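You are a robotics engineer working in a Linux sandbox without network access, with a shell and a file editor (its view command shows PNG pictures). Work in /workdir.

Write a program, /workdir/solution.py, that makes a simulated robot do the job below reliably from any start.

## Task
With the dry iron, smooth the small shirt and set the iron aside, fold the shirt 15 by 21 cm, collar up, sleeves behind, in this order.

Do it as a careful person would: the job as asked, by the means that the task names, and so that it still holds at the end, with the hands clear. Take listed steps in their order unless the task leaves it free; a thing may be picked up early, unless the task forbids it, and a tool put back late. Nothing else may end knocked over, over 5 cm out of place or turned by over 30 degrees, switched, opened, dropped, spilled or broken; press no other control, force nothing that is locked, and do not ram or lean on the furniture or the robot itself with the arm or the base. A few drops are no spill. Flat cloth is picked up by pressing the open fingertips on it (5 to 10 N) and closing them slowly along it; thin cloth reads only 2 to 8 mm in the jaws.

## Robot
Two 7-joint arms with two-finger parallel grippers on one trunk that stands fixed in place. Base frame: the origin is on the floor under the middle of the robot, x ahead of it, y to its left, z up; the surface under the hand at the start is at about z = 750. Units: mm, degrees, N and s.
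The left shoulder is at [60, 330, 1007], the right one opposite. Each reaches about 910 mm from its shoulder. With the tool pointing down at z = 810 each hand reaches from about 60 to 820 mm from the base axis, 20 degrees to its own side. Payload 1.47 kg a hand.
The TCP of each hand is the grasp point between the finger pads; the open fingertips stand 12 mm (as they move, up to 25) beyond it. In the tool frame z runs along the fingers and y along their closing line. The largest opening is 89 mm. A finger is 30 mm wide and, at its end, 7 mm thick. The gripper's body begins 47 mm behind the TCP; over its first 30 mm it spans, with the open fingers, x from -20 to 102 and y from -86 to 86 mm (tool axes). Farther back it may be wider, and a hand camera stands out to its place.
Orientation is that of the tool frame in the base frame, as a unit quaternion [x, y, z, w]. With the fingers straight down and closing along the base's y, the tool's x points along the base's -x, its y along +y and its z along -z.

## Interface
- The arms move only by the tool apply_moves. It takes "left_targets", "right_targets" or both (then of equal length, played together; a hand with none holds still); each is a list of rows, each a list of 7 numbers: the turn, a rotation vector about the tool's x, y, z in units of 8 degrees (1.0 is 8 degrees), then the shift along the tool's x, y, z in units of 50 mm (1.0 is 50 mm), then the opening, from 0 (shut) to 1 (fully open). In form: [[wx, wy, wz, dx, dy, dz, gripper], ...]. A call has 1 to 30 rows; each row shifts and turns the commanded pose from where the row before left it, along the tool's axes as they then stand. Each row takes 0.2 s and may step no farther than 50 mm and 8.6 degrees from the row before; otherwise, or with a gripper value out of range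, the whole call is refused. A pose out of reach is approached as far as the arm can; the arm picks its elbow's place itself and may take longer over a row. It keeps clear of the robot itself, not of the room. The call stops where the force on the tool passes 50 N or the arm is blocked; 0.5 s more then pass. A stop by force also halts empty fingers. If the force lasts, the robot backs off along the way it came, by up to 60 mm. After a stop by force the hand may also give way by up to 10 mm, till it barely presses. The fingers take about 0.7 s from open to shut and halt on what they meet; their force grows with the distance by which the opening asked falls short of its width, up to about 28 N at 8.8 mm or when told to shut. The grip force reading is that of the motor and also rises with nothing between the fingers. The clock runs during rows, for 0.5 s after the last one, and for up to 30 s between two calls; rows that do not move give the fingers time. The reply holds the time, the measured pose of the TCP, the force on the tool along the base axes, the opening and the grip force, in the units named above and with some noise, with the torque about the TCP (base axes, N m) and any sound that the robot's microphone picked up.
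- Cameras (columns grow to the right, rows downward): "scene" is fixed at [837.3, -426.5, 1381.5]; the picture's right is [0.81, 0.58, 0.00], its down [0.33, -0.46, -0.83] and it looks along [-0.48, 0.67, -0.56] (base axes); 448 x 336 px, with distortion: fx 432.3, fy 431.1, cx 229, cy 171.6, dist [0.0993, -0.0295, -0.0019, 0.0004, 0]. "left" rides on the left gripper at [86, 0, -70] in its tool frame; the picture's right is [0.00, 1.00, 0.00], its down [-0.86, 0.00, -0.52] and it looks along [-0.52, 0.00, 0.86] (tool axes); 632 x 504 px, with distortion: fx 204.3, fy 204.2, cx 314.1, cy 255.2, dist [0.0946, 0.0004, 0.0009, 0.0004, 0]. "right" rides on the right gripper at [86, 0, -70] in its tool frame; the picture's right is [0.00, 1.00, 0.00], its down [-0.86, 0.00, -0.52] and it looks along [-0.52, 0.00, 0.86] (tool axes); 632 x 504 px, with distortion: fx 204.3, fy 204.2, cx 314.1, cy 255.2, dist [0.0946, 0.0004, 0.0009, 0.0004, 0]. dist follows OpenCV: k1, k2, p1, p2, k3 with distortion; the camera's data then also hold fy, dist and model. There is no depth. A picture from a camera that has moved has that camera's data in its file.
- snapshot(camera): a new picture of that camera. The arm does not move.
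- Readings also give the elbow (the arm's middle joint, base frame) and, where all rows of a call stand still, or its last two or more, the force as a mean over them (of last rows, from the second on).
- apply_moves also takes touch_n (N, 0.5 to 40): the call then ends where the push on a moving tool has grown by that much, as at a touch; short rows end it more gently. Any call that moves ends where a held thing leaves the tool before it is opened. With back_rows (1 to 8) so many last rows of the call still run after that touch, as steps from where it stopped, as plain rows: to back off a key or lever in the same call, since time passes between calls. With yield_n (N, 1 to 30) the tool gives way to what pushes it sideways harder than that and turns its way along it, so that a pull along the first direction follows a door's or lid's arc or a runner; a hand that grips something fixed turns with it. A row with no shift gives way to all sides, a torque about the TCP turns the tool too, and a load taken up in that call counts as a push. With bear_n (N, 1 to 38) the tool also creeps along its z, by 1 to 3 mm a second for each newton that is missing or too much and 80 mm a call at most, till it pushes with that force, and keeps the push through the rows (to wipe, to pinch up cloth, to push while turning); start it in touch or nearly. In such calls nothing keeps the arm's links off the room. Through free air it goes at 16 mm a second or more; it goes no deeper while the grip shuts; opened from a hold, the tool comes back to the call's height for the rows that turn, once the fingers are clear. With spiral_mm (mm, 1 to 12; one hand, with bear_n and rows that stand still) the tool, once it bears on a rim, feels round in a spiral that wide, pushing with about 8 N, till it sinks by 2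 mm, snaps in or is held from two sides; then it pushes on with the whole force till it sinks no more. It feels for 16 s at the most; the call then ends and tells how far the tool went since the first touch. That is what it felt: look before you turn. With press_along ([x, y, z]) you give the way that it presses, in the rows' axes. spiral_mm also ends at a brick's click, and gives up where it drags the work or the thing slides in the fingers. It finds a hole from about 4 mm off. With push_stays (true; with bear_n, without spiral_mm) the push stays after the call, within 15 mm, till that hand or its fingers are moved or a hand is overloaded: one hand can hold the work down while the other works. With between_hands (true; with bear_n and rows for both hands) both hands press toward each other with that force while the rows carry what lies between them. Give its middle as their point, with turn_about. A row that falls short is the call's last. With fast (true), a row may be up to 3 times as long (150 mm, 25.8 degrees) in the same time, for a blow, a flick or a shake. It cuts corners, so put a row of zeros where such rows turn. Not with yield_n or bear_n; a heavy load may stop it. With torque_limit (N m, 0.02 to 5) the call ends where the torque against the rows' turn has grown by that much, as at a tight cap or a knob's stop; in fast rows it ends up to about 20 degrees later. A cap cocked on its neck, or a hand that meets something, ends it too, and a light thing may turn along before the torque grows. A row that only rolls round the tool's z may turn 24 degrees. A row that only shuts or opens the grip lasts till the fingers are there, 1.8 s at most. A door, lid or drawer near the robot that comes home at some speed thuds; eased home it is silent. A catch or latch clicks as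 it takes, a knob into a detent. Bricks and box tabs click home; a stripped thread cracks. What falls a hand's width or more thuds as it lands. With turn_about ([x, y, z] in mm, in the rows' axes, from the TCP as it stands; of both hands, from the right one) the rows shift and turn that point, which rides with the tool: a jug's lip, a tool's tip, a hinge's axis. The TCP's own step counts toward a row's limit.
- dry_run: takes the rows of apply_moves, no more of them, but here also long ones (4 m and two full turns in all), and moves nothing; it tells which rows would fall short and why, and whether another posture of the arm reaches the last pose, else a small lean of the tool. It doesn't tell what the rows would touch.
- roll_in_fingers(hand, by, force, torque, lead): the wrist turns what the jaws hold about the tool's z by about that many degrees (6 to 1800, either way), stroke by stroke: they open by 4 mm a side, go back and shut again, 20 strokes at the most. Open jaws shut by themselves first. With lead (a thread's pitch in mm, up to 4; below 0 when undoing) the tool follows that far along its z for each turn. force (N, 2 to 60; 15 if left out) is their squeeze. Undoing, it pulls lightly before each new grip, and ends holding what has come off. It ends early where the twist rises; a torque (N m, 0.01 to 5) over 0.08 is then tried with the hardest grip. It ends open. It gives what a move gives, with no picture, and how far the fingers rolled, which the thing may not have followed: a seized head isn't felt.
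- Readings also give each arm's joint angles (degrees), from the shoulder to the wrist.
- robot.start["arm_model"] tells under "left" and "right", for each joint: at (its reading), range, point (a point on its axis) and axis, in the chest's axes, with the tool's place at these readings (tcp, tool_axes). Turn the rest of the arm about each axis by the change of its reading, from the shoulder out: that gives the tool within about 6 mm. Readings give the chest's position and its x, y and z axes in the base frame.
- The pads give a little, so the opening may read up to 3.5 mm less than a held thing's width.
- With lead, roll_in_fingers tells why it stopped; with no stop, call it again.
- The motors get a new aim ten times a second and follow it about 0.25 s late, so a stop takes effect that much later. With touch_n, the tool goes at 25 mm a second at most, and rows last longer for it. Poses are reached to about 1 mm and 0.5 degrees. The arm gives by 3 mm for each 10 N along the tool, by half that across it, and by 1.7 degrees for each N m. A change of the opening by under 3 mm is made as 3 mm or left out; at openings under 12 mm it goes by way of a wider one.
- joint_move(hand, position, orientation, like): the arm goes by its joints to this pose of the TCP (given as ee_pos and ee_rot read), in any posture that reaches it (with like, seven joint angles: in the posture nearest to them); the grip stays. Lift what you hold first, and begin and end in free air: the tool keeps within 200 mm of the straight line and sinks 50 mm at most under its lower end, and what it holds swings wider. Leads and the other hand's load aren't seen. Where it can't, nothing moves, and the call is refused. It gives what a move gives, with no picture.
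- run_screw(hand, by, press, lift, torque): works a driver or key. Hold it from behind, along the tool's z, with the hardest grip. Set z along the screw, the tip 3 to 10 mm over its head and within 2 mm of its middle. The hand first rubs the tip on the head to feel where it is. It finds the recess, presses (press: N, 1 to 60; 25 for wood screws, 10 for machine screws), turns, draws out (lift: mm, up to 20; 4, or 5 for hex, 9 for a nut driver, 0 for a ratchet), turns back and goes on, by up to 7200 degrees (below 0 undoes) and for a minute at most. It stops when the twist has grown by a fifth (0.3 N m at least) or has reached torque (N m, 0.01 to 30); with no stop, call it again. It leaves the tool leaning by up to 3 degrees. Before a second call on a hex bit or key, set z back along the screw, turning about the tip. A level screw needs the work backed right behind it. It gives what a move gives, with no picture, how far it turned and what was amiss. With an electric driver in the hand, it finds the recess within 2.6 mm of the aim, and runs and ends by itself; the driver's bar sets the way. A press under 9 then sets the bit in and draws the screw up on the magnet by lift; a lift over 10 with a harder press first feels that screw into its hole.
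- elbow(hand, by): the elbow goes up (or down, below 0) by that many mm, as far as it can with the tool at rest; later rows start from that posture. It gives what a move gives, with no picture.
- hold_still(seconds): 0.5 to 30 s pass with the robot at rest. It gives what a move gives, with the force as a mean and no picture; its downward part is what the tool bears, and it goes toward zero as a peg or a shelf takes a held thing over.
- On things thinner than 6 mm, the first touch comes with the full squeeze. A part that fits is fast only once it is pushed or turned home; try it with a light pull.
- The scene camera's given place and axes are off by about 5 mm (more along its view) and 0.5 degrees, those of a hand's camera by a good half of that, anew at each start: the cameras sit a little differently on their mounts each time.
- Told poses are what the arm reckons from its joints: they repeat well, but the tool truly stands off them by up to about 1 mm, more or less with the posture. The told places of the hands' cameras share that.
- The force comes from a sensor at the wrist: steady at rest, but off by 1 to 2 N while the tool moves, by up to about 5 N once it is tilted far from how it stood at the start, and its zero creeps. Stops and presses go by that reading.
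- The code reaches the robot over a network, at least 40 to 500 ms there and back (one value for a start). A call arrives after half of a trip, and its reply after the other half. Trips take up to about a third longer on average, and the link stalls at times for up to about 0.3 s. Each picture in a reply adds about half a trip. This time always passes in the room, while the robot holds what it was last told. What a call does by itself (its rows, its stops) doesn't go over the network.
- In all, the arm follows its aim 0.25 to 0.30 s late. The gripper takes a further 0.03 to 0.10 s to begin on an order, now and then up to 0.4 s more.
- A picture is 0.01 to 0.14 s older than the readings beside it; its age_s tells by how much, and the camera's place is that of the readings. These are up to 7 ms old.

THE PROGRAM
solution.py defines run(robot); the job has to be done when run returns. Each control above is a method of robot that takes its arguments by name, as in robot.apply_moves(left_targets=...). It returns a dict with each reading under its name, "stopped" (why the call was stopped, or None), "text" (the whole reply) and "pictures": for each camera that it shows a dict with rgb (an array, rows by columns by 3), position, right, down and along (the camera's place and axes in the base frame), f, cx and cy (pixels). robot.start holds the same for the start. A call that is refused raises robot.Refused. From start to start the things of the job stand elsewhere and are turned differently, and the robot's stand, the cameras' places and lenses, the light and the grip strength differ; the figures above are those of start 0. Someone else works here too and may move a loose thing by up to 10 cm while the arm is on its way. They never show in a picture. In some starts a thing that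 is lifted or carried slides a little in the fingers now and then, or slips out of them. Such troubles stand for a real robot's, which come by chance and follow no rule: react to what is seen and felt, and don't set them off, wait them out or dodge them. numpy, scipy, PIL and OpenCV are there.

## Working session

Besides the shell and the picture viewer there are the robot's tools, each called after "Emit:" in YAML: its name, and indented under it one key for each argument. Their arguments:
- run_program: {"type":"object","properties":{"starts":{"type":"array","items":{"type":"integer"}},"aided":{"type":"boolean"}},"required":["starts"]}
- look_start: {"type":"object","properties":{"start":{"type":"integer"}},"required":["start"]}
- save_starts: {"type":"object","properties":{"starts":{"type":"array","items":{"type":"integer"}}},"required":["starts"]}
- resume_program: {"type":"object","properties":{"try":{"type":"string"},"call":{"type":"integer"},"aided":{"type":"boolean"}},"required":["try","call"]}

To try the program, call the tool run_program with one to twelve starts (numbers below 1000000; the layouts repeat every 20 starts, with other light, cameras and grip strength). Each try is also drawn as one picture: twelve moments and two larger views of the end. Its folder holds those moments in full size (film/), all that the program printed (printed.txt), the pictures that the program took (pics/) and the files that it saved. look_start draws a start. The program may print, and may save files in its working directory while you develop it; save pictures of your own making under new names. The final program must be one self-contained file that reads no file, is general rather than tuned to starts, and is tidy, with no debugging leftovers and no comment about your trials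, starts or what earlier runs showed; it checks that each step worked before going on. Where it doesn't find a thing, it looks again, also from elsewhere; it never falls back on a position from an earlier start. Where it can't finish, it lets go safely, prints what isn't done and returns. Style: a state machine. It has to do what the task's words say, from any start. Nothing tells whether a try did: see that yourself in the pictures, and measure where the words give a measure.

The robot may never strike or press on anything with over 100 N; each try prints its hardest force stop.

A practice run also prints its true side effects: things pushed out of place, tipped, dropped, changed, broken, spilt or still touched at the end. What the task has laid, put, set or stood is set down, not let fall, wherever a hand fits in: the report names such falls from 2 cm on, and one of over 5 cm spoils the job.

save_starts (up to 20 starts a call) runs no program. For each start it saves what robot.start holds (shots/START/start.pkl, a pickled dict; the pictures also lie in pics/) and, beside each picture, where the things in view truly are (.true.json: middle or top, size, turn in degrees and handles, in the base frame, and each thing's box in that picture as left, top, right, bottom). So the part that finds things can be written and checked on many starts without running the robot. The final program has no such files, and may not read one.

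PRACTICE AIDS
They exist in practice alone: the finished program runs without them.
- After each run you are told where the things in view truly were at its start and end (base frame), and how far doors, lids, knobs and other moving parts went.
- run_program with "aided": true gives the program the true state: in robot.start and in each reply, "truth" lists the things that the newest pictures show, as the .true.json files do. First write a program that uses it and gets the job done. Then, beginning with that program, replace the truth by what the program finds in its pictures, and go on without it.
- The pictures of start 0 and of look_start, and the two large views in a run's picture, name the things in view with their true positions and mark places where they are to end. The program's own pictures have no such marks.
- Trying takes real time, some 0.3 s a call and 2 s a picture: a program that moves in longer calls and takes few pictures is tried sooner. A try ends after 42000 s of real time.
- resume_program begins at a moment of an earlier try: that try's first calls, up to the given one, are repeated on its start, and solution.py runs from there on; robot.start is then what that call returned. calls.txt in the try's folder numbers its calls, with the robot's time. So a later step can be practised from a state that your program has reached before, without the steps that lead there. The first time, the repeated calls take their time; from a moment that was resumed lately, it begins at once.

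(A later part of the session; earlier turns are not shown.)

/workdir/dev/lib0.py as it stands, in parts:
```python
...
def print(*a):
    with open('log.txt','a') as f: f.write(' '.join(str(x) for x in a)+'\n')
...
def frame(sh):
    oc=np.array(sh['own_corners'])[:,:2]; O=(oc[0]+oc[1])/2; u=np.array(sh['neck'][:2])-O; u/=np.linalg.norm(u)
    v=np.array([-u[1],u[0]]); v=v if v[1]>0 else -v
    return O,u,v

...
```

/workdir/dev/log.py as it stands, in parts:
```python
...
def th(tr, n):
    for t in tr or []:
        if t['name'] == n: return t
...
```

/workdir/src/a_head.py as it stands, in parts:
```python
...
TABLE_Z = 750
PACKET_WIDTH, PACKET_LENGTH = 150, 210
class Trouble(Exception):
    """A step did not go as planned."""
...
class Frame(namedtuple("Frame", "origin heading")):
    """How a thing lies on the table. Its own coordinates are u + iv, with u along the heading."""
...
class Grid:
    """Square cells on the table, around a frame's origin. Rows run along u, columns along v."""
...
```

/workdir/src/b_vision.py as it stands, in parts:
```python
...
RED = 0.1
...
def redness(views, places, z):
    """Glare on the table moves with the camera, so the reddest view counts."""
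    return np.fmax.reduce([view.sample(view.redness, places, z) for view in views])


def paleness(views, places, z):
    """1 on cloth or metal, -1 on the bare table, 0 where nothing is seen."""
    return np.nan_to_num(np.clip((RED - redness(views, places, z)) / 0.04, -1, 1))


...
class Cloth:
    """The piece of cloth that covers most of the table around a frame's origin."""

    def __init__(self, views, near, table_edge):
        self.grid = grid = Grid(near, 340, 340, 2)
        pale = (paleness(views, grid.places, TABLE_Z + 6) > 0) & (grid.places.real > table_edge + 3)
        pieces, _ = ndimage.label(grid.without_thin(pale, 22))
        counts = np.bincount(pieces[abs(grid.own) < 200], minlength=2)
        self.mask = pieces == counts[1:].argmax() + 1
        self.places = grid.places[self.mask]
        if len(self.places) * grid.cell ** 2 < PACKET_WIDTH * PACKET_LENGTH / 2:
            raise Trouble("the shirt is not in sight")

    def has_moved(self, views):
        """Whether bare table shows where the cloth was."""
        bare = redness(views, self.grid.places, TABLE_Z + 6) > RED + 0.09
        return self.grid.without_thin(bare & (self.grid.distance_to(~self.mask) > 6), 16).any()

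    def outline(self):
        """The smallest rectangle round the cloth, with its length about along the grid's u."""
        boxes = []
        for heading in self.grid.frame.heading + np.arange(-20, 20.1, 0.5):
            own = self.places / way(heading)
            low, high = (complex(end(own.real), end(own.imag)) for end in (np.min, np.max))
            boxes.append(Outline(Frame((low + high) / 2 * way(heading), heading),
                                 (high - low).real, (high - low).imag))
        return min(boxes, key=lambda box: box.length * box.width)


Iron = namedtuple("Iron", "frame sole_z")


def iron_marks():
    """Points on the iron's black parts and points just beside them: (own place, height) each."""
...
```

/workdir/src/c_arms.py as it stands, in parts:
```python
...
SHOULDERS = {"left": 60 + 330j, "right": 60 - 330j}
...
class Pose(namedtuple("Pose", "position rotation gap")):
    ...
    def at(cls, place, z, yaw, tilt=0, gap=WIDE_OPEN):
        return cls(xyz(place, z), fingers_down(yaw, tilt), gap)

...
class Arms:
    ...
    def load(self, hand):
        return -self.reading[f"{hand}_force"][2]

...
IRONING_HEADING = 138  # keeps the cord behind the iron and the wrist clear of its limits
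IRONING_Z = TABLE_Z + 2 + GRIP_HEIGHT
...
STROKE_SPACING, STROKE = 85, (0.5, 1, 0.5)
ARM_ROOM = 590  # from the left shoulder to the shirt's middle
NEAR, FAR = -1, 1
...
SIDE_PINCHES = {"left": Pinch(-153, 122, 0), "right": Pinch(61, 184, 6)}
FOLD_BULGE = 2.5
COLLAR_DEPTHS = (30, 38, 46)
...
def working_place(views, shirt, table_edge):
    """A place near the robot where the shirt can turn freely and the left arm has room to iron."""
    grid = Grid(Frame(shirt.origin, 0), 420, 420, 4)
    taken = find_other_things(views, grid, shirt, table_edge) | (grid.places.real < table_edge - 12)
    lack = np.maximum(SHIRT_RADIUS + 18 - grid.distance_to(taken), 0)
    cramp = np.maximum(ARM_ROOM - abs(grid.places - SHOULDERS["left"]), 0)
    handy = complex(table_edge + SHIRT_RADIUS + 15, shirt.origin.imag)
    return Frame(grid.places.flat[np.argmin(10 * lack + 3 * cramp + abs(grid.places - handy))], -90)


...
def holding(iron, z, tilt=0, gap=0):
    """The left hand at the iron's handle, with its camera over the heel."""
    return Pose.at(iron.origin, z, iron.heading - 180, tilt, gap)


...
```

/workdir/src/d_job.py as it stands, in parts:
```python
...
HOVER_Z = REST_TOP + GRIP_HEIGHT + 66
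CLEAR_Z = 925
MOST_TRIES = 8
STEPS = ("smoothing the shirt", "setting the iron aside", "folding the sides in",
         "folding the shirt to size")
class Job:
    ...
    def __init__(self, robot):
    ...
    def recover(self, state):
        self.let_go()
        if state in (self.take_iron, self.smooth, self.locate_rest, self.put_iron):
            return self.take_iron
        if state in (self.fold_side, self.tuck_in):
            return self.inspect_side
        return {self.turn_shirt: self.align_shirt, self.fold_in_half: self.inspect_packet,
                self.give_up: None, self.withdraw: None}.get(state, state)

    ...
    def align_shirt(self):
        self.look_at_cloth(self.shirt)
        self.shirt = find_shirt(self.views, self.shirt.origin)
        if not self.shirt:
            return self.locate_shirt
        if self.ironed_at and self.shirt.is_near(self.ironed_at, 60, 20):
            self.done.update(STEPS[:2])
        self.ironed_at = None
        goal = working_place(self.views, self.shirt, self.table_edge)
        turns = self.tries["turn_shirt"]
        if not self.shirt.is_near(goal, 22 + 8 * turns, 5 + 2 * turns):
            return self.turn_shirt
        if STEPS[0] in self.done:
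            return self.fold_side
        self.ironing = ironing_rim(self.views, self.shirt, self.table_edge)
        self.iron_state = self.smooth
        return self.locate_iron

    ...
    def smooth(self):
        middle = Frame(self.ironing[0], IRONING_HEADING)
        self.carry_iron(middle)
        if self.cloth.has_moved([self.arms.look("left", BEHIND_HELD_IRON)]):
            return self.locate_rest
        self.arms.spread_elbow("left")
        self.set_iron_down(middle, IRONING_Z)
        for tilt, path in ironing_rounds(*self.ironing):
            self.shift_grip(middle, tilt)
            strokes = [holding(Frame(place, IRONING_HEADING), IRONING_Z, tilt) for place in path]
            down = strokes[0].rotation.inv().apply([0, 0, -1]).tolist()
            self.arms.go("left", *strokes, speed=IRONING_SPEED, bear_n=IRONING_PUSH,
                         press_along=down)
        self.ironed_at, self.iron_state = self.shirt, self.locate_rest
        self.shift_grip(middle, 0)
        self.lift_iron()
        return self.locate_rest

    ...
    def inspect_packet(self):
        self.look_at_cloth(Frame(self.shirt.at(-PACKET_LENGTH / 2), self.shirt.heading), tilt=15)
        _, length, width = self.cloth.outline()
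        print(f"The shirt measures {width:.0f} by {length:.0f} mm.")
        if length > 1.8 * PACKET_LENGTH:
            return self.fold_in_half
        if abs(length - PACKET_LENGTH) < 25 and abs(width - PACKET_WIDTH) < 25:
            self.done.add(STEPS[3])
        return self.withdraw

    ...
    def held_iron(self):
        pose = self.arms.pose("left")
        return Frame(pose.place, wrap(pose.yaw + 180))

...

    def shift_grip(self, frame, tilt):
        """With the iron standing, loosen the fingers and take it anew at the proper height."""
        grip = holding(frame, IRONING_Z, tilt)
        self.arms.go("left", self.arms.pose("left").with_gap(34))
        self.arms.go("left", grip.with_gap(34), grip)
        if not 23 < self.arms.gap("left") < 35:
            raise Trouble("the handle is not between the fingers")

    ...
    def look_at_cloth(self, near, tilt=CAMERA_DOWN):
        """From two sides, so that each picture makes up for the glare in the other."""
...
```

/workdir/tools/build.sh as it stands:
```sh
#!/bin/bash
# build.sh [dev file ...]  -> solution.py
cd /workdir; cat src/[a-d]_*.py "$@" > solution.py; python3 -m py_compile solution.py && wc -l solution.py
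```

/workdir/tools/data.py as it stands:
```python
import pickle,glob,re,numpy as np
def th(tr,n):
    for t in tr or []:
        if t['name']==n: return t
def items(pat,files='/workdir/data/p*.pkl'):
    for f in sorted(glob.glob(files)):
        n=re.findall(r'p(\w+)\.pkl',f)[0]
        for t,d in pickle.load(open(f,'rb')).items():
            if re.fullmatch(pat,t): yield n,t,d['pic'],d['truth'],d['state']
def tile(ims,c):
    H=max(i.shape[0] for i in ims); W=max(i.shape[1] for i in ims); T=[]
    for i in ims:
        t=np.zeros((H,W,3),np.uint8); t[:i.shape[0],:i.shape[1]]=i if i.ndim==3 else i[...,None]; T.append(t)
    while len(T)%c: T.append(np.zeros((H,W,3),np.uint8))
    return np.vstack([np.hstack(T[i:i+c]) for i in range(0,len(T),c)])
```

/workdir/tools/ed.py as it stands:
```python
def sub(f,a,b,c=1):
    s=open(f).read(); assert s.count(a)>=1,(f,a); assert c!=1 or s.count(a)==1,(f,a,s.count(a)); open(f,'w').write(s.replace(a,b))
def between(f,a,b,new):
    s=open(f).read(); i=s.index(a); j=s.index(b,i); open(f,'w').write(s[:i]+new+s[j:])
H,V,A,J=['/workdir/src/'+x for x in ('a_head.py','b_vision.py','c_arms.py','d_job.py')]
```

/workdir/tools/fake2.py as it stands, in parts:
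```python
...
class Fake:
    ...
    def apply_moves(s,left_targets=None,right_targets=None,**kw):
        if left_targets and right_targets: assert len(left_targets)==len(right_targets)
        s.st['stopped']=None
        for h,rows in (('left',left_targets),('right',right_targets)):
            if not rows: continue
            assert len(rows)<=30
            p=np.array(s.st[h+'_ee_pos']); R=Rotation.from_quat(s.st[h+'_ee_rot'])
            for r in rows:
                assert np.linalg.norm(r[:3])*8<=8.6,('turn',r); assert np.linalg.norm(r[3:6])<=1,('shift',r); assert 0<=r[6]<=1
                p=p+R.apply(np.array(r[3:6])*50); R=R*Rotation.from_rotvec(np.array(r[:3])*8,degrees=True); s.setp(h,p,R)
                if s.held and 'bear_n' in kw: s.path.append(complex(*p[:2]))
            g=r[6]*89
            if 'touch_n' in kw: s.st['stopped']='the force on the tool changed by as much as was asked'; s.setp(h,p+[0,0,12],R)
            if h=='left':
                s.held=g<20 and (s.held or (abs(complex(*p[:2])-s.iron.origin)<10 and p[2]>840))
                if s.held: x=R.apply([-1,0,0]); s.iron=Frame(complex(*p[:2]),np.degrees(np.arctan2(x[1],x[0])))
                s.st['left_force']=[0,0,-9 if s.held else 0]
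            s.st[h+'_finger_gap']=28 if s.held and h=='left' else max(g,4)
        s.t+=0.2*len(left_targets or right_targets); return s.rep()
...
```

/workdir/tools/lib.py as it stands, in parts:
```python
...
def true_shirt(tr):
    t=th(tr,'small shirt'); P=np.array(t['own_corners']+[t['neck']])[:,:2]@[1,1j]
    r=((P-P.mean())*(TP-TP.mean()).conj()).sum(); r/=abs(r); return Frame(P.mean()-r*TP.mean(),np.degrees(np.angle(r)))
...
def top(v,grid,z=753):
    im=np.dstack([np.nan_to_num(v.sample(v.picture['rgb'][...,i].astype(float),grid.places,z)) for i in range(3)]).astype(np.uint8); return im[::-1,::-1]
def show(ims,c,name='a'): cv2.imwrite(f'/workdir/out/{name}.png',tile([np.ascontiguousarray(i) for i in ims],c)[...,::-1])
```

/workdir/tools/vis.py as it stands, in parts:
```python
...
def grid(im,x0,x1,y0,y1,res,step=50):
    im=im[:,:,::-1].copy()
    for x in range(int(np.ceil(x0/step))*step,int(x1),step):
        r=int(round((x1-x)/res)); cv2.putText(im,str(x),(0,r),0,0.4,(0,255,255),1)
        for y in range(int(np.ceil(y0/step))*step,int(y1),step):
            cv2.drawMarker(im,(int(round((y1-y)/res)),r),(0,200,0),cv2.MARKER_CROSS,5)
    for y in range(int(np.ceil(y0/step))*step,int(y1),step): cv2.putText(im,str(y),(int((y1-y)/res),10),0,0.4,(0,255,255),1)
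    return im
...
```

```bash
cd /workdir && python3 - <<'E'
exec(open('tools/ed.py').read())
sub(A,"ARM_ROOM = 590  # from the left shoulder to the shirt's middle","ARM_ROOM = 590, 700  # least and most from the left shoulder to the shirt's middle")
sub(A,"""    cramp = np.maximum(ARM_ROOM - abs(grid.places - SHOULDERS["left"]), 0)
""","""    distance = abs(grid.places - SHOULDERS["left"])
    strain = abs(distance - np.clip(distance, *ARM_ROOM))
""")
sub(A,"""    return Frame(grid.places.flat[np.argmin(10 * lack + 3 * cramp + abs(grid.places - handy))], -90)
""","""    cost = 10 * lack + 3 * strain + abs(grid.places - handy)
    return Frame(grid.places.flat[cost.argmin()], -90)
""")
E
python3 tools/fake2.py 5 11 14 0 2>&1 | tail -40; for f in data/r18_*.txt; do sed -n '/== smooth/,/== locate_rest/p' $f | grep 'appl.* q\[' | grep -v STOP | sed 's/.*F\[[^,]*,[^,]*,\([^]]*\)\].*/\1/' | tr '\n' ' '; echo; done
```

```text
5 (654, -120, -10)  goal (-8+52j) edge -246 tilt [(0, 10), (30, 7)] rows 278 cover 0.931 >1s 0.833 max 19s
 line 72 drag 140 tilt [0, 0] line 74 drag 0 tilt [0, 0] half left 10 5,-1,-0.1
The shirt measures 144 by 204 mm.
   calls 113 t 269 cpu 7 near {'left': (350, [314.0, 419.0, 988.0]), 'right': (284, [376.0, -238.0, 985.0])} far 715
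11 (548, -170, 180)  goal 20j edge -249 tilt [(0, 11), (30, 7)] rows 289 cover 0.943 >1s 0.869 max 19s
 line 72 drag 90 tilt [0, 0] line 73 drag 0 tilt [0, 0] half right 0 5,-1,-0.1
The shirt measures 148 by 204 mm.
   calls 113 t 265 cpu 8 near {'left': (335, [313.0, 357.0, 984.0]), 'right': (238, [330.0, -320.0, 985.0])} far 708
14 (598, -120, 170)  goal 20j edge -246 tilt [(0, 10), (30, 7)] rows 279 cover 0.943 >1s 0.861 max 19s
 line 72 drag 128 tilt [0, 0] line 74 drag 0 tilt [0, 0] half left 10 5,-1,-0.1
The shirt measures 144 by 204 mm.
   calls 113 t 268 cpu 5 near {'left': (343, [308.0, 403.0, 989.0]), 'right': (251, [340.0, -270.0, 985.0])} far 723
0 (498, -21, 189)  goal (52+20j) edge -249 tilt [(0, 16), (20, 2)] rows 302 cover 0.947 >1s 0.887 max 18s
 line 72 drag 142 tilt [0, 0] line 75 drag 0 tilt [0, 0] half left 0 5,0,0.0
The shirt measures 144 by 204 mm.
   calls 114 t 273 cpu 4 near {'left': (288, [286.0, 152.0, 784.0]), 'right': (286, [330.0, -171.0, 985.0])} far 716
6.3 5.8 6.8 7.6 6.9 5.8 5.4 6.0 7.0 6.2 4.3 
5.5 4.7 4.3 6.1 6.1 6.4 7.3 6.1 5.6 6.0 6.0 
6.2 5.4 6.1 5.8 5.1 4.7 5.1 5.8 6.3 5.6 5.0 
5.9 6.8 6.1 5.3 6.5 5.9 6.3 6.3 6.3 
5.2 4.8 7.1 6.1 6.3 4.6 5.8 5.0 6.3 5.7 5.8 
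6.3 6.4 6.3 5.7 6.5 5.2 5.1 5.2 5.8 5.7 3.4 
5.9 5.4 7.0 6.4 5.4 5.3 4.4 5.7 6.0 5.6 5.8 
6.5 6.0 4.8 5.1 5.3 7.0 5.9 6.4 6.4 6.5 5.5 
6.2 6.2 6.2 7.5 6.7 5.7 6.2 5.4 6.4 6.2 5.4 
6.7 5.9 4.9 6.0 5.7 6.3 4.3 5.1 4.7 4.3 5.4 
6.4 5.6 7.0 6.1 5.2 5.5 4.4 5.6 5.6 5.5 5.3 
6.0 7.2 6.0 6.2 5.1 7.1 5.3 5.7 7.0 6.4 6.2 
```

View /workdir/out/a.png

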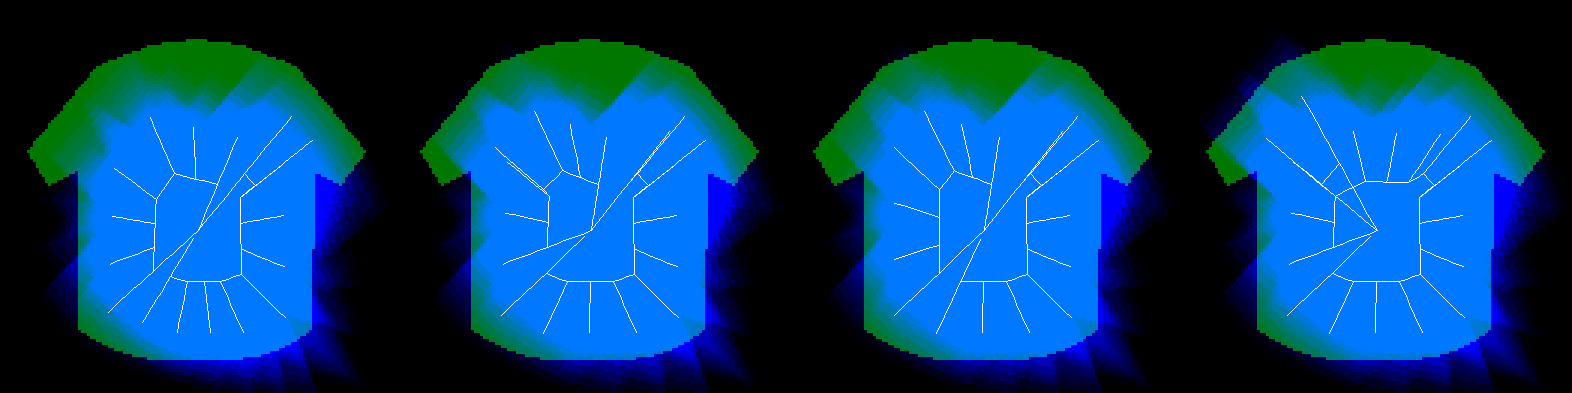

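```bash
cd /workdir && python3 - <<'E'
exec(open('tools/ed.py').read())
sub(A,"FOLD_BULGE = 2.5","FOLD_BULGE = 1.5")
sub(J,"            self.shift_grip(middle, tilt)\n","            self.shift_grip(tilt)\n")
sub(J,"        self.shift_grip(middle, 0)\n","        self.shift_grip(0)\n")
sub(J,"""                         press_along=down)
""","""                         press_along=down)
            if self.arms.load("left") > -1:
                raise Trouble("the iron does not bear on the shirt")
""")
sub(J,"""    def shift_grip(self, frame, tilt):
        \"\"\"With the iron standing, loosen the fingers and take it anew at the proper height.\"\"\"
        grip = holding(frame, IRONING_Z, tilt)
""","""    def shift_grip(self, tilt):
        \"\"\"With the iron standing, loosen the fingers and take it anew at the proper height.\"\"\"
        grip = holding(Frame(self.held_iron().at(-GRIP_CREEP), IRONING_HEADING), IRONING_Z, tilt)
""")
sub(J,"CLEAR_Z = 925\n","CLEAR_Z = 925\nGRIP_CREEP = 1.5  # toward the iron's nose, when the hand tilts on the handle\n")
sub(V,"""    def __init__(self, views, near, table_edge):
        self.grid = grid = Grid(near, 340, 340, 2)
        pale = (paleness(views, grid.places, TABLE_Z + 6) > 0) & (grid.places.real > table_edge + 3)
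""","""    def __init__(self, views, near, table_edge, height):
        self.grid = grid = Grid(near, 340, 340, 2)
        self.z = TABLE_Z + height
        pale = (paleness(views, grid.places, self.z) > 0) & (grid.places.real > table_edge + 3)
""")
sub(V,"redness(views, self.grid.places, TABLE_Z + 6) > RED + 0.09","redness(views, self.grid.places, self.z) > RED + 0.09")
sub(V,"""        return min(boxes, key=lambda box: box.length * box.width)
""","""        return min(boxes, key=lambda box: box.length * box.width)

    def size(self):
        \"\"\"Length and width, leaving out small bulges of the edges.\"\"\"
        own = self.outline().frame.own(self.places)
        return [np.ptp(np.percentile(axis, (5, 95))) / 0.9 for axis in (own.real, own.imag)]
""")
E
grep -n "look_at_cloth" -A3 src/d_job.py | head -60
```

```text
69:        self.look_at_cloth(self.shirt)
70-        self.shirt = find_shirt(self.views, self.shirt.origin)
71-        if not self.shirt:
72-            return self.locate_shirt
--
179:        self.look_at_cloth(self.shirt)
180-        self.shirt = (find_shirt(self.views, self.shirt.origin, lambda own: own.imag > 20)
181-                      or self.shirt)
182-        if fit_shirt(self.views, self.shirt, lambda own: own.imag * self.side > 100)[1] > 0.5:
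--
211:        self.look_at_cloth(Frame(self.shirt.at(-PACKET_LENGTH / 2), self.shirt.heading), tilt=15)
212-        _, length, width = self.cloth.outline()
213-        print(f"The shirt measures {width:.0f} by {length:.0f} mm.")
214-        if length > 1.8 * PACKET_LENGTH:
--
319:    def look_at_cloth(self, near, tilt=CAMERA_DOWN):
320-        """From two sides, so that each picture makes up for the glare in the other."""
321-        self.views = []
322-        first = complex(max(near.origin.real - 130, 330), min(near.origin.imag + 140, 200))
```

```bash
cd /workdir && python3 - <<'E'
exec(open('tools/ed.py').read())
sub(V,"def __init__(self, views, near, table_edge, height):","def __init__(self, views, near, table_edge, height=6):")
sub(J,"""        self.look_at_cloth(Frame(self.shirt.at(-PACKET_LENGTH / 2), self.shirt.heading), tilt=15)
        _, length, width = self.cloth.outline()
""","""        middle = Frame(self.shirt.at(-PACKET_LENGTH / 2), self.shirt.heading)
        self.look_at_cloth(middle, tilt=15)
        length, width = Cloth(self.views, middle, self.table_edge, PACKET_EDGE_HEIGHT).size()
""")
sub(J,"MOST_TRIES = 8\n","PACKET_EDGE_HEIGHT, SIZE_TOLERANCE = 15, 20\nMOST_TRIES = 8\n")
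sub(J,"if abs(length - PACKET_LENGTH) < 25 and abs(width - PACKET_WIDTH) < 25:","if max(abs(length - PACKET_LENGTH), abs(width - PACKET_WIDTH)) < SIZE_TOLERANCE:")
E
cat > tools/pm2.py <<'E'
exec(open('/workdir/tools/lib.py').read())
for f in sys.argv[1:]:
    V=load(f); ks=[k for k,v in V.items() if 'inspect_packet' in v.tag]
    if not ks: continue
    vs=[V[k] for k in ks[-2:]]; v=vs[0]; S=Frame(*v.st['shirt']); t=th(v.truth,'small shirt'); n=f.split('/')[-1][:-4]
    near=Frame(S.at(-105),S.heading); C=S.own(np.array(t['corners'])[:,:2]@[1,1j]); u=np.sort(C.real); w=np.sort(C.imag)
    l,ww=Cloth(vs,near,v.st['edge'],PACKET_EDGE_HEIGHT).size()
    print(f'{n} true max {np.ptp(w):.0f}x{np.ptp(u):.0f} read {ww:.0f}x{l:.0f}')
E
python3 tools/pm2.py data/r18_*.pkl; python3 tools/fake2.py 0 5; awk 'length>100{print FILENAME": "FNR}' src/*.py; python3 -m pyflakes --version 2>/dev/null
```

```text
r18_240 true max 151x210 read 144x217
r18_242 true max 148x217 read 142x216
r18_243 true max 140x210 read 136x208
r18_245 true max 142x210 read 144x209
r18_247 true max 149x203 read 144x211
r18_249 true max 150x209 read 140x209
r18_250 true max 148x213 read 145x212
r18_252 true max 147x204 read 145x210
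r18_255 true max 147x214 read 144x216
r18_256 true max 142x207 read 140x207
r18_257 true max 148x213 read 144x213
r18_258 true max 136x212 read 140x213
0 (498, -21, 189)  goal (52+20j) edge -249smooth: the iron does not bear on the shirt
smooth: the iron does not bear on the shirt
smooth: the iron does not bear on the shirt
smooth: the iron does not bear on the shirt
smooth: the iron does not bear on the shirt
smooth: the iron does not bear on the shirt
smooth: the iron does not bear on the shirt
smooth: the iron does not bear on the shirt
Giving up at take_iron.
Not done: smoothing the shirt.
Not done: setting the iron aside.
Not done: folding the sides in.
Not done: folding the shirt to size.
   calls 244 t 705 cpu 4 near {'left': (341, [309.0, 404.0, 986.0]), 'right': (298, [368.0, -191.0, 985.0])} far 716
5 (654, -120, -10)  goal (-8+52j) edge -246smooth: the iron does not bear on the shirt
smooth: the iron does not bear on the shirt
smooth: the iron does not bear on the shirt
smooth: the iron does not bear on the shirt
smooth: the iron does not bear on the shirt
smooth: the iron does not bear on the shirt
smooth: the iron does not bear on the shirt
smooth: the iron does not bear on the shirt
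Giving up at take_iron.
Not done: smoothing the shirt.
Not done: setting the iron aside.
Not done: folding the sides in.
Not done: folding the shirt to size.
   calls 220 t 544 cpu 3 near {'left': (355, [280.0, 480.0, 1000.0]), 'right': (346, [320.0, -500.0, 1000.0])} far 709Traceback (most recent call last):
  File "/workdir/tools/fake2.py", line 62, in <module>
    cv2.imwrite('/workdir/out/a.png',tile(IM,4))
                                     ~~~~^^^^^^
  File "/workdir/tools/data.py", line 11, in tile
    H=max(i.shape[0] for i in ims); W=max(i.shape[1] for i in ims); T=[]
ValueError: max() iterable argument is empty
```

```bash
cd /workdir && sed -n '/== fold_side/,$p' data/r18_255.txt | cut -c1-230; ls runs/018_start255 runs/018_start255/film
```

```text
== fold_side real 6139
  69 t196.5 join R[382,-64,950] F[0.0,-0.2,0.0] g0.0 q[35,-9,5,130,1,59,127] S-174,-154,1 -176,151,1 171,132,1 172,-130,1 204,1,6 top777
  70 t199.4 join L[436,242,950] F[0.2,-0.1,0.4] g88.3 q[13,-15,0,135,0,60,-74] S-174,-154,1 -176,151,1 171,132,1 172,-130,1 204,1,6 top777
  71 t201.8 appl L[436,196,866] F[-0.1,0.0,0.1] g88.3 R[382,-20,865] F[-0.1,-0.1,0.2] g88.8 S-174,-154,1 -176,151,1 171,132,1 172,-130,1 204,1,6 top777
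  72 t201.8 snap l_72_fold_side S-174,-154,1 -176,151,1 171,132,1 172,-130,1 204,1,6 top777
  73 t201.8 snap r_73_fold_side S-174,-154,1 -176,151,1 171,132,1 172,-130,1 204,1,6 top777
  74 t204.9 appl L[436,197,804] F[0.3,0.1,0.2] g45.5 R[383,-20,805] F[0.3,-0.1,0.2] g45.5 S-174,-154,1 -176,151,1 171,132,1 172,-130,1 204,1,6 top777
  75 t206.4 appl L[436,197,779] F[0.1,0.1,0.2] g45.5 R[382,-19,779] F[0.1,-0.3,-0.2] g45.5 S-174,-154,1 -176,151,1 171,132,1 172,-130,1 204,1,6 top777
  76 t213.8 appl L[461,196,777] F[-0.3,-0.8,7.1] g3.2 R[407,-17,777] F[-0.8,0.4,7.1] g3.9 S-167,-121,7 -176,147,1 171,128,1 168,-135,2 202,-4,6 top778
  77 t215.9 appl L[340,194,781] F[0.5,-0.5,0.4] g3.2 R[287,-25,781] F[0.2,-0.1,0.1] g3.9 S-170,-241,11 -180,32,1 164,14,1 166,-249,2 197,-118,6 top778
  78 t219.2 appl L[441,197,788] F[0.2,-0.3,0.4] g3.2 R[506,-14,788] F[0.6,0.1,0.4] g3.9 S-168,-23,18 -177,149,1 168,127,1 165,-12,13 199,-3,6 top780
  79 t221.2 appl L[458,198,850] F[0.1,-0.1,-0.2] g27.1 R[522,-15,849] F[0.0,0.0,-0.2] g27.1 S-172,9,14 -176,149,1 168,126,1 166,-17,13 200,-5,6 top779
  80 t222.9 appl L[458,198,925] F[0.2,-0.2,0.2] g27.1 R[523,-14,925] F[-0.1,-0.3,0.1] g27.1 S-172,9,14 -176,149,1 168,126,1 166,-17,13 200,-5,6 top779
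   -> shirt ((470+45j), (-87.7)) iron ((685+401j), (2)) S-172,9,14 -176,149,1 168,126,1 166,-17,13 200,-5,6 top779
== inspect_side real 6736
  81 t226.9 appl L[280,479,1001] F[0.3,-0.1,0.0] g88.8 R[339,185,985] F[0.4,0.1,0.4] g0.0 S-172,9,14 -176,149,1 168,126,1 166,-17,13 200,-5,6 top779 I[688, 400, 861] y2 t0
  82 t226.9 snap r_82_inspect_side S-172,9,14 -176,149,1 168,126,1 166,-17,13 200,-5,6 top779 I[688, 400, 861] y2 t0
  83 t230.1 appl L[280,480,999] F[0.3,0.0,0.3] g88.8 R[340,-125,985] F[0.2,0.2,0.4] g0.0 S-172,9,14 -176,149,1 168,126,1 166,-17,13 200,-5,6 top779 I[688, 400, 861] y2 t0
  84 t230.1 snap r_84_inspect_side S-172,9,14 -176,149,1 168,126,1 166,-17,13 200,-5,6 top779 I[688, 400, 861] y2 t0
   -> shirt ((464+48j), (-88.6)) iron ((685+401j), (2)) S-168,12,14 -175,152,1 170,135,1 170,-8,13 204,4,6 top779 I[688, 400, 861] y2 t0
== fold_side real 6769
  85 t234.2 join R[672,-52,950] F[0.0,-0.3,0.0] g0.0 q[26,46,-2,54,1,81,112] S-168,12,14 -175,152,1 170,135,1 170,-8,13 204,4,6 top779
  86 t237.3 join L[605,251,950] F[0.3,0.1,0.1] g88.8 q[-27,20,41,99,-14,66,-71] S-168,12,14 -175,152,1 170,135,1 170,-8,13 204,4,6 top779
  87 t239.7 appl L[606,204,866] F[0.2,0.2,0.2] g88.8 R[673,-7,867] F[-0.1,0.1,0.1] g88.8 S-168,12,14 -175,152,1 170,135,1 170,-8,13 204,4,6 top779
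  88 t239.7 snap l_88_fold_side S-168,12,14 -175,152,1 170,135,1 170,-8,13 204,4,6 top779
  89 t239.7 snap r_89_fold_side S-168,12,14 -175,152,1 170,135,1 170,-8,13 204,4,6 top779
  90 t242.9 appl L[606,204,804] F[0.2,0.2,0.1] g46.0 R[673,-8,804] F[0.3,-0.1,-0.2] g45.5 S-168,12,14 -175,152,1 170,135,1 170,-8,13 204,4,6 top779
  91 t244.5 appl L[605,205,779] F[0.4,0.0,0.3] g46.0 R[673,-8,780] F[-0.1,-0.2,0.3] g45.5 S-168,12,14 -175,152,1 170,135,1 170,-8,13 204,4,6 top779
  92 t251.8 appl L[584,204,777] F[-0.4,-1.0,7.8] g3.2 R[651,-7,777] F[-0.1,-0.5,6.9] g3.2 S-171,19,14 -173,125,3 169,142,1 167,-1,12 201,11,6 top779
  93 t256.0 appl L[495,204,784] F[-0.2,-0.6,1.2] g3.2 R[444,-14,783] F[0.1,1.0,1.2] g3.2 S-172,16,15 -175,35,10 167,26,9 168,-1,11 202,11,6 top779
  94 t258.0 appl L[481,201,848] F[0.1,-0.1,-0.1] g27.1 R[429,-14,849] F[0.0,-0.3,0.3] g27.1 S-171,9,23 -172,35,12 168,40,8 169,-0,11 202,11,6 top779
  95 t259.6 appl L[480,202,924] F[0.1,0.0,-0.1] g27.1 R[430,-14,925] F[-0.2,-0.3,0.3] g27.1 S-171,9,23 -172,35,12 168,40,8 169,-0,11 202,11,6 top779
   -> shirt ((464+48j), (-88.6)) iron ((685+401j), (2)) S-171,9,23 -172,35,12 168,40,8 169,-0,11 202,11,6 top779
== inspect_side real 7383
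  96 t263.1 appl L[282,480,1002] F[0.1,0.3,-0.3] g88.8 R[332,188,984] F[0.7,-0.1,-0.1] g0.0 S-171,9,23 -172,35,12 168,40,8 169,-0,11 202,11,6 top779 I[688, 400, 861] y2 t0
  97 t263.1 snap r_97_inspect_side S-171,9,23 -172,35,12 168,40,8 169,-0,11 202,11,6 top779 I[688, 400, 861] y2 t0
  98 t266.2 appl L[280,480,1000] F[0.2,0.1,-0.2] g88.8 R[334,-122,983] F[0.8,-0.3,-0.2] g0.0 S-171,9,23 -172,35,12 168,40,8 169,-0,11 202,11,6 top779 I[688, 400, 861] y2 t0
  99 t266.2 snap r_99_inspect_side S-171,9,23 -172,35,12 168,40,8 169,-0,11 202,11,6 top779 I[688, 400, 861] y2 t0
   -> shirt ((464+48j), (-88.6)) iron ((685+401j), (2)) S-171,9,23 -172,35,12 168,40,8 169,-0,11 202,11,6 top779 I[688, 400, 861] y2 t0
== fold_in_half real 7412
  100 t270.4 join R[320,-500,1000] F[0.3,0.4,-0.2] g0.0 q[-36,-44,-2,152,9,61,-42] S-170,-5,23 -171,21,12 169,26,8 170,-14,11 203,-3,6 top779
  101 t273.6 join L[483,-104,950] F[0.0,0.1,0.1] g88.8 q[31,29,20,83,-10,70,53] S-170,-5,23 -171,21,12 169,26,8 170,-14,11 203,-3,6 top779
  102 t275.1 appl L[484,-148,867] F[0.4,0.1,0.2] g88.8 S-170,-5,23 -171,21,12 169,26,8 170,-14,11 203,-3,6 top779
  103 t275.1 snap l_103_fold_in_half S-170,-5,23 -171,21,12 169,26,8 170,-14,11 203,-3,6 top779
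  104 t277.4 appl L[483,-148,804] F[0.5,-0.1,0.0] g46.5 S-170,-5,23 -171,21,12 169,26,8 170,-14,11 203,-3,6 top779
  105 t279.0 appl L[482,-148,778] F[0.2,0.0,0.1] g46.5 S-170,-5,23 -171,21,12 169,26,8 169,-15,3 203,-3,6 top779
  106 t281.7 appl L[483,-127,778] F[0.3,-1.1,7.7] g7.6 S-165,-5,23 -167,20,12 172,28,12 169,-13,1 180,-2,10 top786
  107 t286.2 appl L[472,243,790] F[-0.5,-0.5,0.2] g7.6 S-165,-5,20 -166,20,8 -143,25,8 -141,-26,8 -180,-4,29 top799
  108 t288.2 appl L[471,276,849] F[-0.9,-0.6,0.3] g35.6 S-162,-4,19 -166,20,8 -142,25,8 -141,-27,8 -183,-1,19 top788
  109 t289.7 appl L[472,276,925] F[-0.7,-0.4,0.1] g35.6 S-162,-4,19 -166,20,8 -142,25,8 -141,-27,8 -183,-1,19 top788
   -> shirt ((478+50j), (-88.6)) iron ((685+401j), (2)) S-162,-4,19 -166,20,8 -142,25,8 -141,-27,8 -183,-1,19 top788
== inspect_packet real 7811
  110 t293.9 appl L[281,480,1001] F[0.4,0.1,0.0] g88.8 R[343,200,986] F[0.5,-0.2,0.1] g0.0 S-162,-4,19 -166,20,8 -142,25,8 -141,-27,8 -183,-1,19 top788 I[688, 400, 861] y2 t0
  111 t293.9 snap r_111_inspect_packet S-162,-4,19 -166,20,8 -142,25,8 -141,-27,8 -183,-1,19 top788 I[688, 400, 861] y2 t0
  112 t297.1 appl L[281,480,1000] F[0.2,0.2,-0.1] g88.8 R[346,-110,984] F[0.1,0.2,0.2] g0.0 S-162,-4,19 -166,20,8 -142,25,8 -141,-27,8 -183,-1,19 top788 I[688, 400, 861] y2 t0
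  113 t297.1 snap r_113_inspect_packet S-162,-4,19 -166,20,8 -142,25,8 -141,-27,8 -183,-1,19 top788 I[688, 400, 861] y2 t0
   -> shirt ((478+50j), (-88.6)) iron ((685+401j), (2)) S-162,-4,19 -166,20,8 -142,25,8 -141,-27,8 -183,-1,19 top788 I[688, 400, 861] y2 t0
== withdraw real 7844
  114 t300.8 join R[320,-500,1000] F[0.1,0.0,0.1] g0.0 q[-37,-44,-2,152,9,60,-42] S-162,-4,19 -166,20,8 -142,25,8 -141,-27,8 -183,-1,19 top788 I[688, 400, 861] y2 t0
   -> shirt ((478+50j), (-88.6)) iron ((685+401j), (2)) S-162,-4,19 -166,20,8 -142,25,8 -141,-27,8 -183,-1,19 top788 I[688, 400, 861] y2 t0
runs/018_start255:
calls.txt
film
film.png
log.txt
pics
pics.pkl
printed.txt
solution.py

runs/018_start255/film:
00_0s.png
01_22s.png
02_39s.png
03_58s.png
04_78s.png
05_101s.png
06_122s.png
07_146s.png
08_173s.png
09_214s.png
10_256s.png
11_301s.png
```

View /workdir/runs/018_start255/film.png

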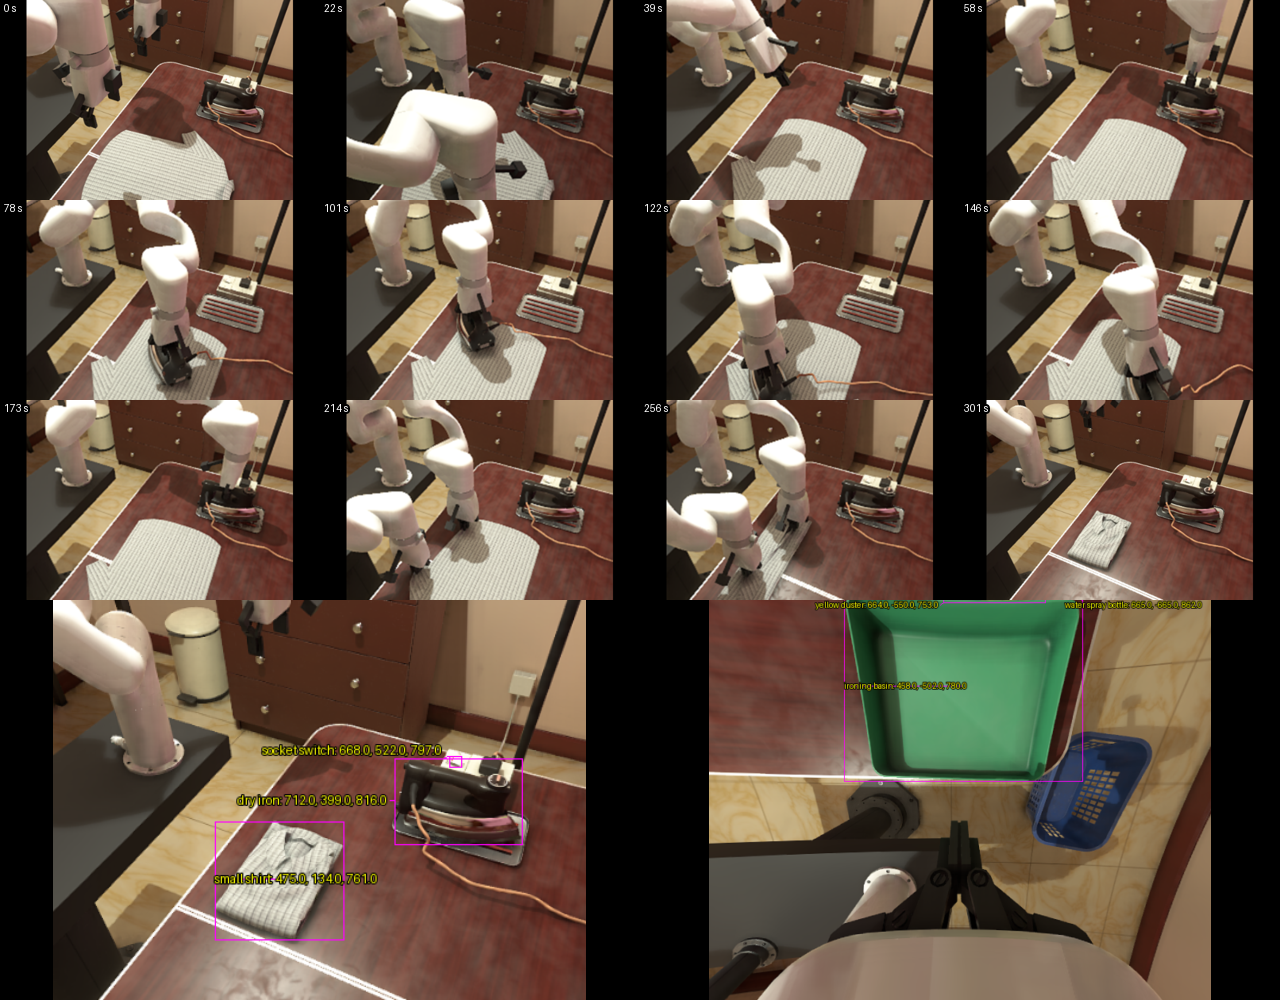

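```bash
cd /workdir && sed -i "s/s.st\['left_force'\]=\[0,0,-9 if s.held else 0\]/s.st['left_force']=[0,0,(6 if 'bear_n' in kw else -9) if s.held else 0]/" tools/fake2.py && python3 tools/fake2.py 0 5 && cat > tools/ba.py <<'E'
exec(open('/workdir/tools/lib.py').read())
ims=[]
for f in sys.argv[1:]:
    V=load(f); ks=list(V); i=min(k for k in ks if 'locate_iron' in V[k].tag); j=min(k for k in ks if k>i and 'align_shirt' in V[k].tag)
    before=[k for k in ks if k<i][-2:]; after=[k for k in ks if k>=j][:2]
    for k in (before[1],after[1]):
        v=V[k]; T=true_shirt(v.truth); im=top(v,Grid(T,225,235,0.9)).astype(np.float32); g=im.mean(-1)
        r=g/np.maximum(cv2.GaussianBlur(g,(0,0),25),1); r=cv2.GaussianBlur(r,(0,0),1.0)
        im=np.dstack([np.clip((r-1)*500+128,0,255)]*3).astype(np.uint8); cv2.putText(im,f[-7:-4]+v.tag,(5,15),0,.5,(255,255,0)); ims.append(im)
show([ims[i] for i in list(range(0,len(ims),2))+list(range(1,len(ims),2))],len(ims)//2)
E
python3 tools/ba.py data/r18_243.pkl data/r18_255.pkl data/r18_249.pkl
```

```text
0 (498, -21, 189)  goal (52+20j) edge -249 tilt [(0, 16), (20, 2)] rows 302 cover 0.947 >1s 0.887 max 18s
 line 74 drag 142 tilt [0, 0] line 76 drag 0 tilt [0, 0] half left 0 5,0,0.0
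The shirt measures 142 by 189 mm.
Not done: folding the shirt to size.
   calls 114 t 273 cpu 6 near {'left': (288, [286.0, 152.0, 784.0]), 'right': (286, [330.0, -171.0, 985.0])} far 716
5 (654, -120, -10)  goal (-8+52j) edge -246 tilt [(0, 10), (30, 7)] rows 278 cover 0.931 >1s 0.833 max 19s
 line 74 drag 140 tilt [0, 0] line 75 drag 0 tilt [0, 0] half left 10 5,-1,-0.1
The shirt measures 142 by 189 mm.
Not done: folding the shirt to size.
   calls 113 t 269 cpu 5 near {'left': (350, [314.0, 419.0, 988.0]), 'right': (284, [376.0, -238.0, 985.0])} far 715
```

View /workdir/out/a.png

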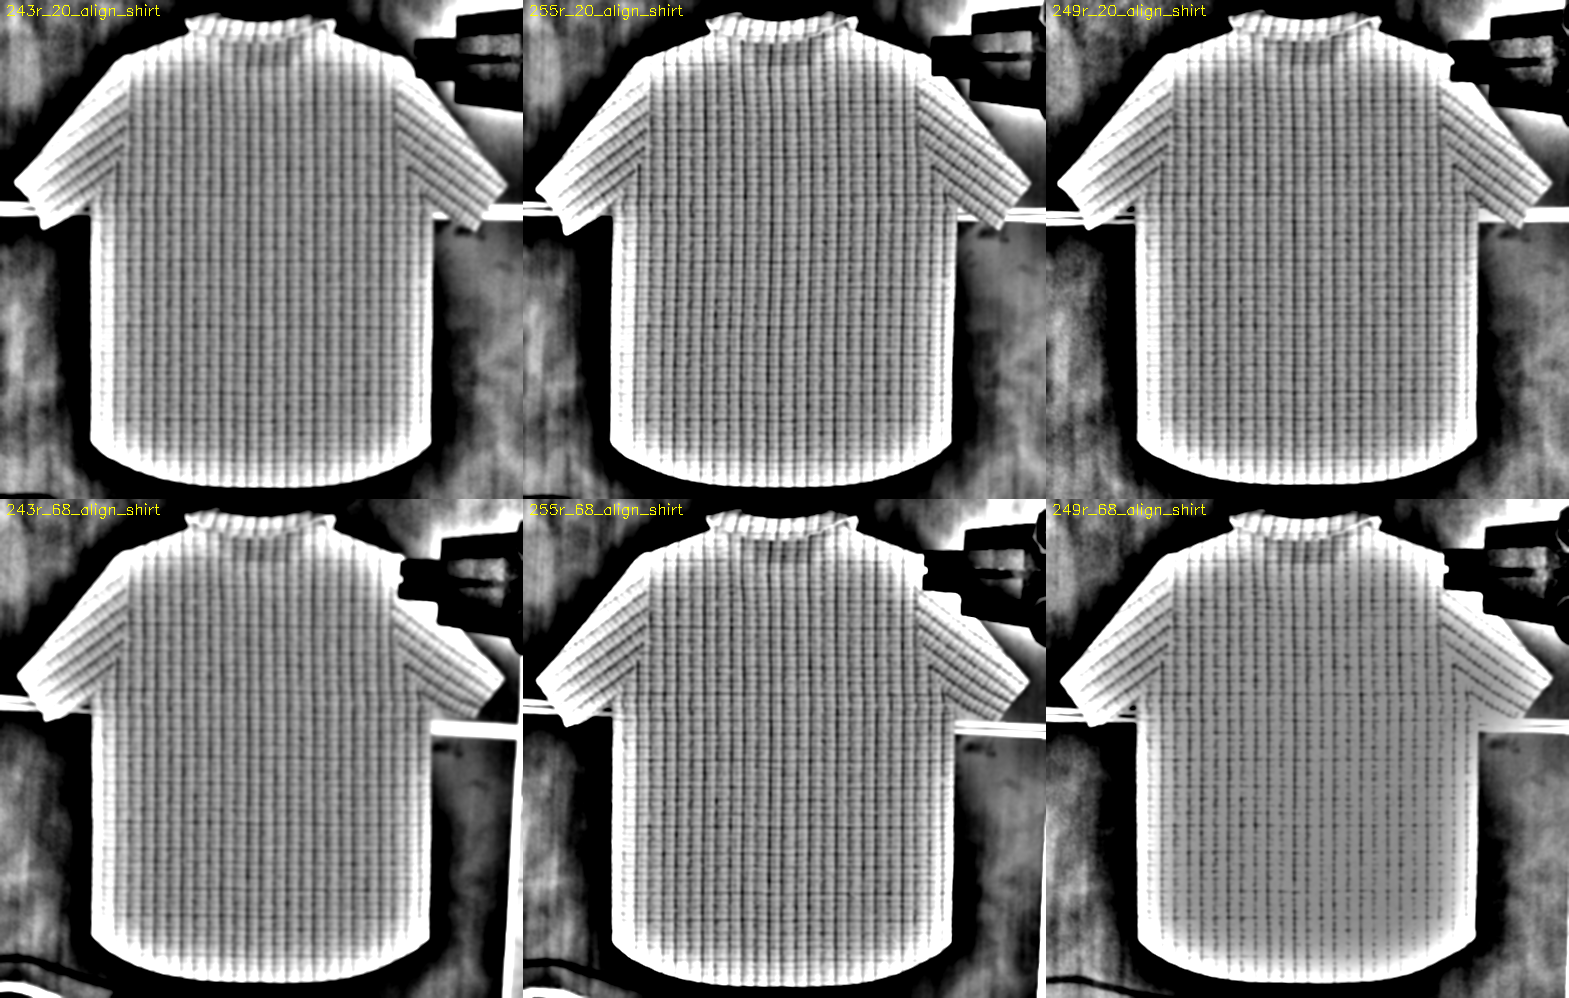

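```bash
cd /workdir && tools/build.sh && python3 - <<'E'
import ast,re,collections
s=open('solution.py').read(); t=ast.parse(s)
names=collections.Counter(re.findall(r'[A-Za-z_]\w*',s))
defs=set()
for n in ast.walk(t):
    if isinstance(n,(ast.FunctionDef,ast.ClassDef)): defs.add(n.name)
    if isinstance(n,ast.Name) and isinstance(n.ctx,ast.Store): defs.add(n.id)
    if isinstance(n,ast.Attribute) and isinstance(n.ctx,ast.Store): defs.add(n.attr)
    if isinstance(n,ast.arg): defs.add(n.arg)
    if isinstance(n,ast.alias): defs.add(n.asname or n.name)
print([d for d in defs if names[d]<2])
for f in ast.walk(t):
    if isinstance(f,ast.FunctionDef):
        st={n.id for n in ast.walk(f) if isinstance(n,ast.Name) and isinstance(n.ctx,ast.Store)}|{a.arg for a in f.args.args}
        ld={n.id for n in ast.walk(f) if isinstance(n,ast.Name) and isinstance(n.ctx,ast.Load)}
        if st-ld-{'_','self'}: print(f.name,st-ld-{'_','self'})
E
grep -n -i "open(\|pickle\|truth\|start [0-9]\|trial\|debug" solution.py; grep -n "#" solution.py | cut -c1-140
```

```text
1143 solution.py
['CORD_OUTLET', 'shifted', 'SOLE']
23:# ---------------------------------------------------------------- geometry
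100:# ---------------------------------------------------------------- the things' shapes
102:# The shirt lies face down; u runs from its middle to the collar.
108:# The iron, from the point of its handle over which it balances; u runs to the nose.
115:# The iron's rest, from where the iron's balance point belongs.
121:# ---------------------------------------------------------------- seeing
123:# What the gripper hides in its own camera (column, row).
136:# The open finger's outline in the tool frame, edge by edge: start, end and the way out of it.
404:# ---------------------------------------------------------------- moving
410:FINGERTIP = 24  # beyond the TCP, once the fingers are half shut
565:# ---------------------------------------------------------------- planning
567:IRONING_HEADING = 138  # keeps the cord behind the iron and the wrist clear of its limits
571:BODY_MARGIN, SLEEVE_MARGIN = 36, 47  # nearer to an edge, the iron would drag the cloth along
574:ARM_ROOM = 590, 700  # least and most from the left shoulder to the shirt's middle
578:# A pinch as (shift outward, gap): the inner finger stays, the outer one sweeps the edge up to it.
581:# Where a side is pinched, and by how much that place is laid down short of its mirror image.
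749:# ---------------------------------------------------------------- the job
751:CAMERA_DOWN = 31  # the tilt at which a hand camera looks straight down
757:GRIP_CREEP = 1.5  # toward the iron's nose, when the hand tilts on the handle
773:        self.iron_state = self.smooth  # what the iron is taken up for
802:    # ---- states: laying the shirt ready
842:    # ---- states: ironing
913:    # ---- states: folding
968:    # ---- states: ending
983:    # ---- steps of both hands
1011:    # ---- steps with the iron
1065:    # ---- steps with the cloth
```

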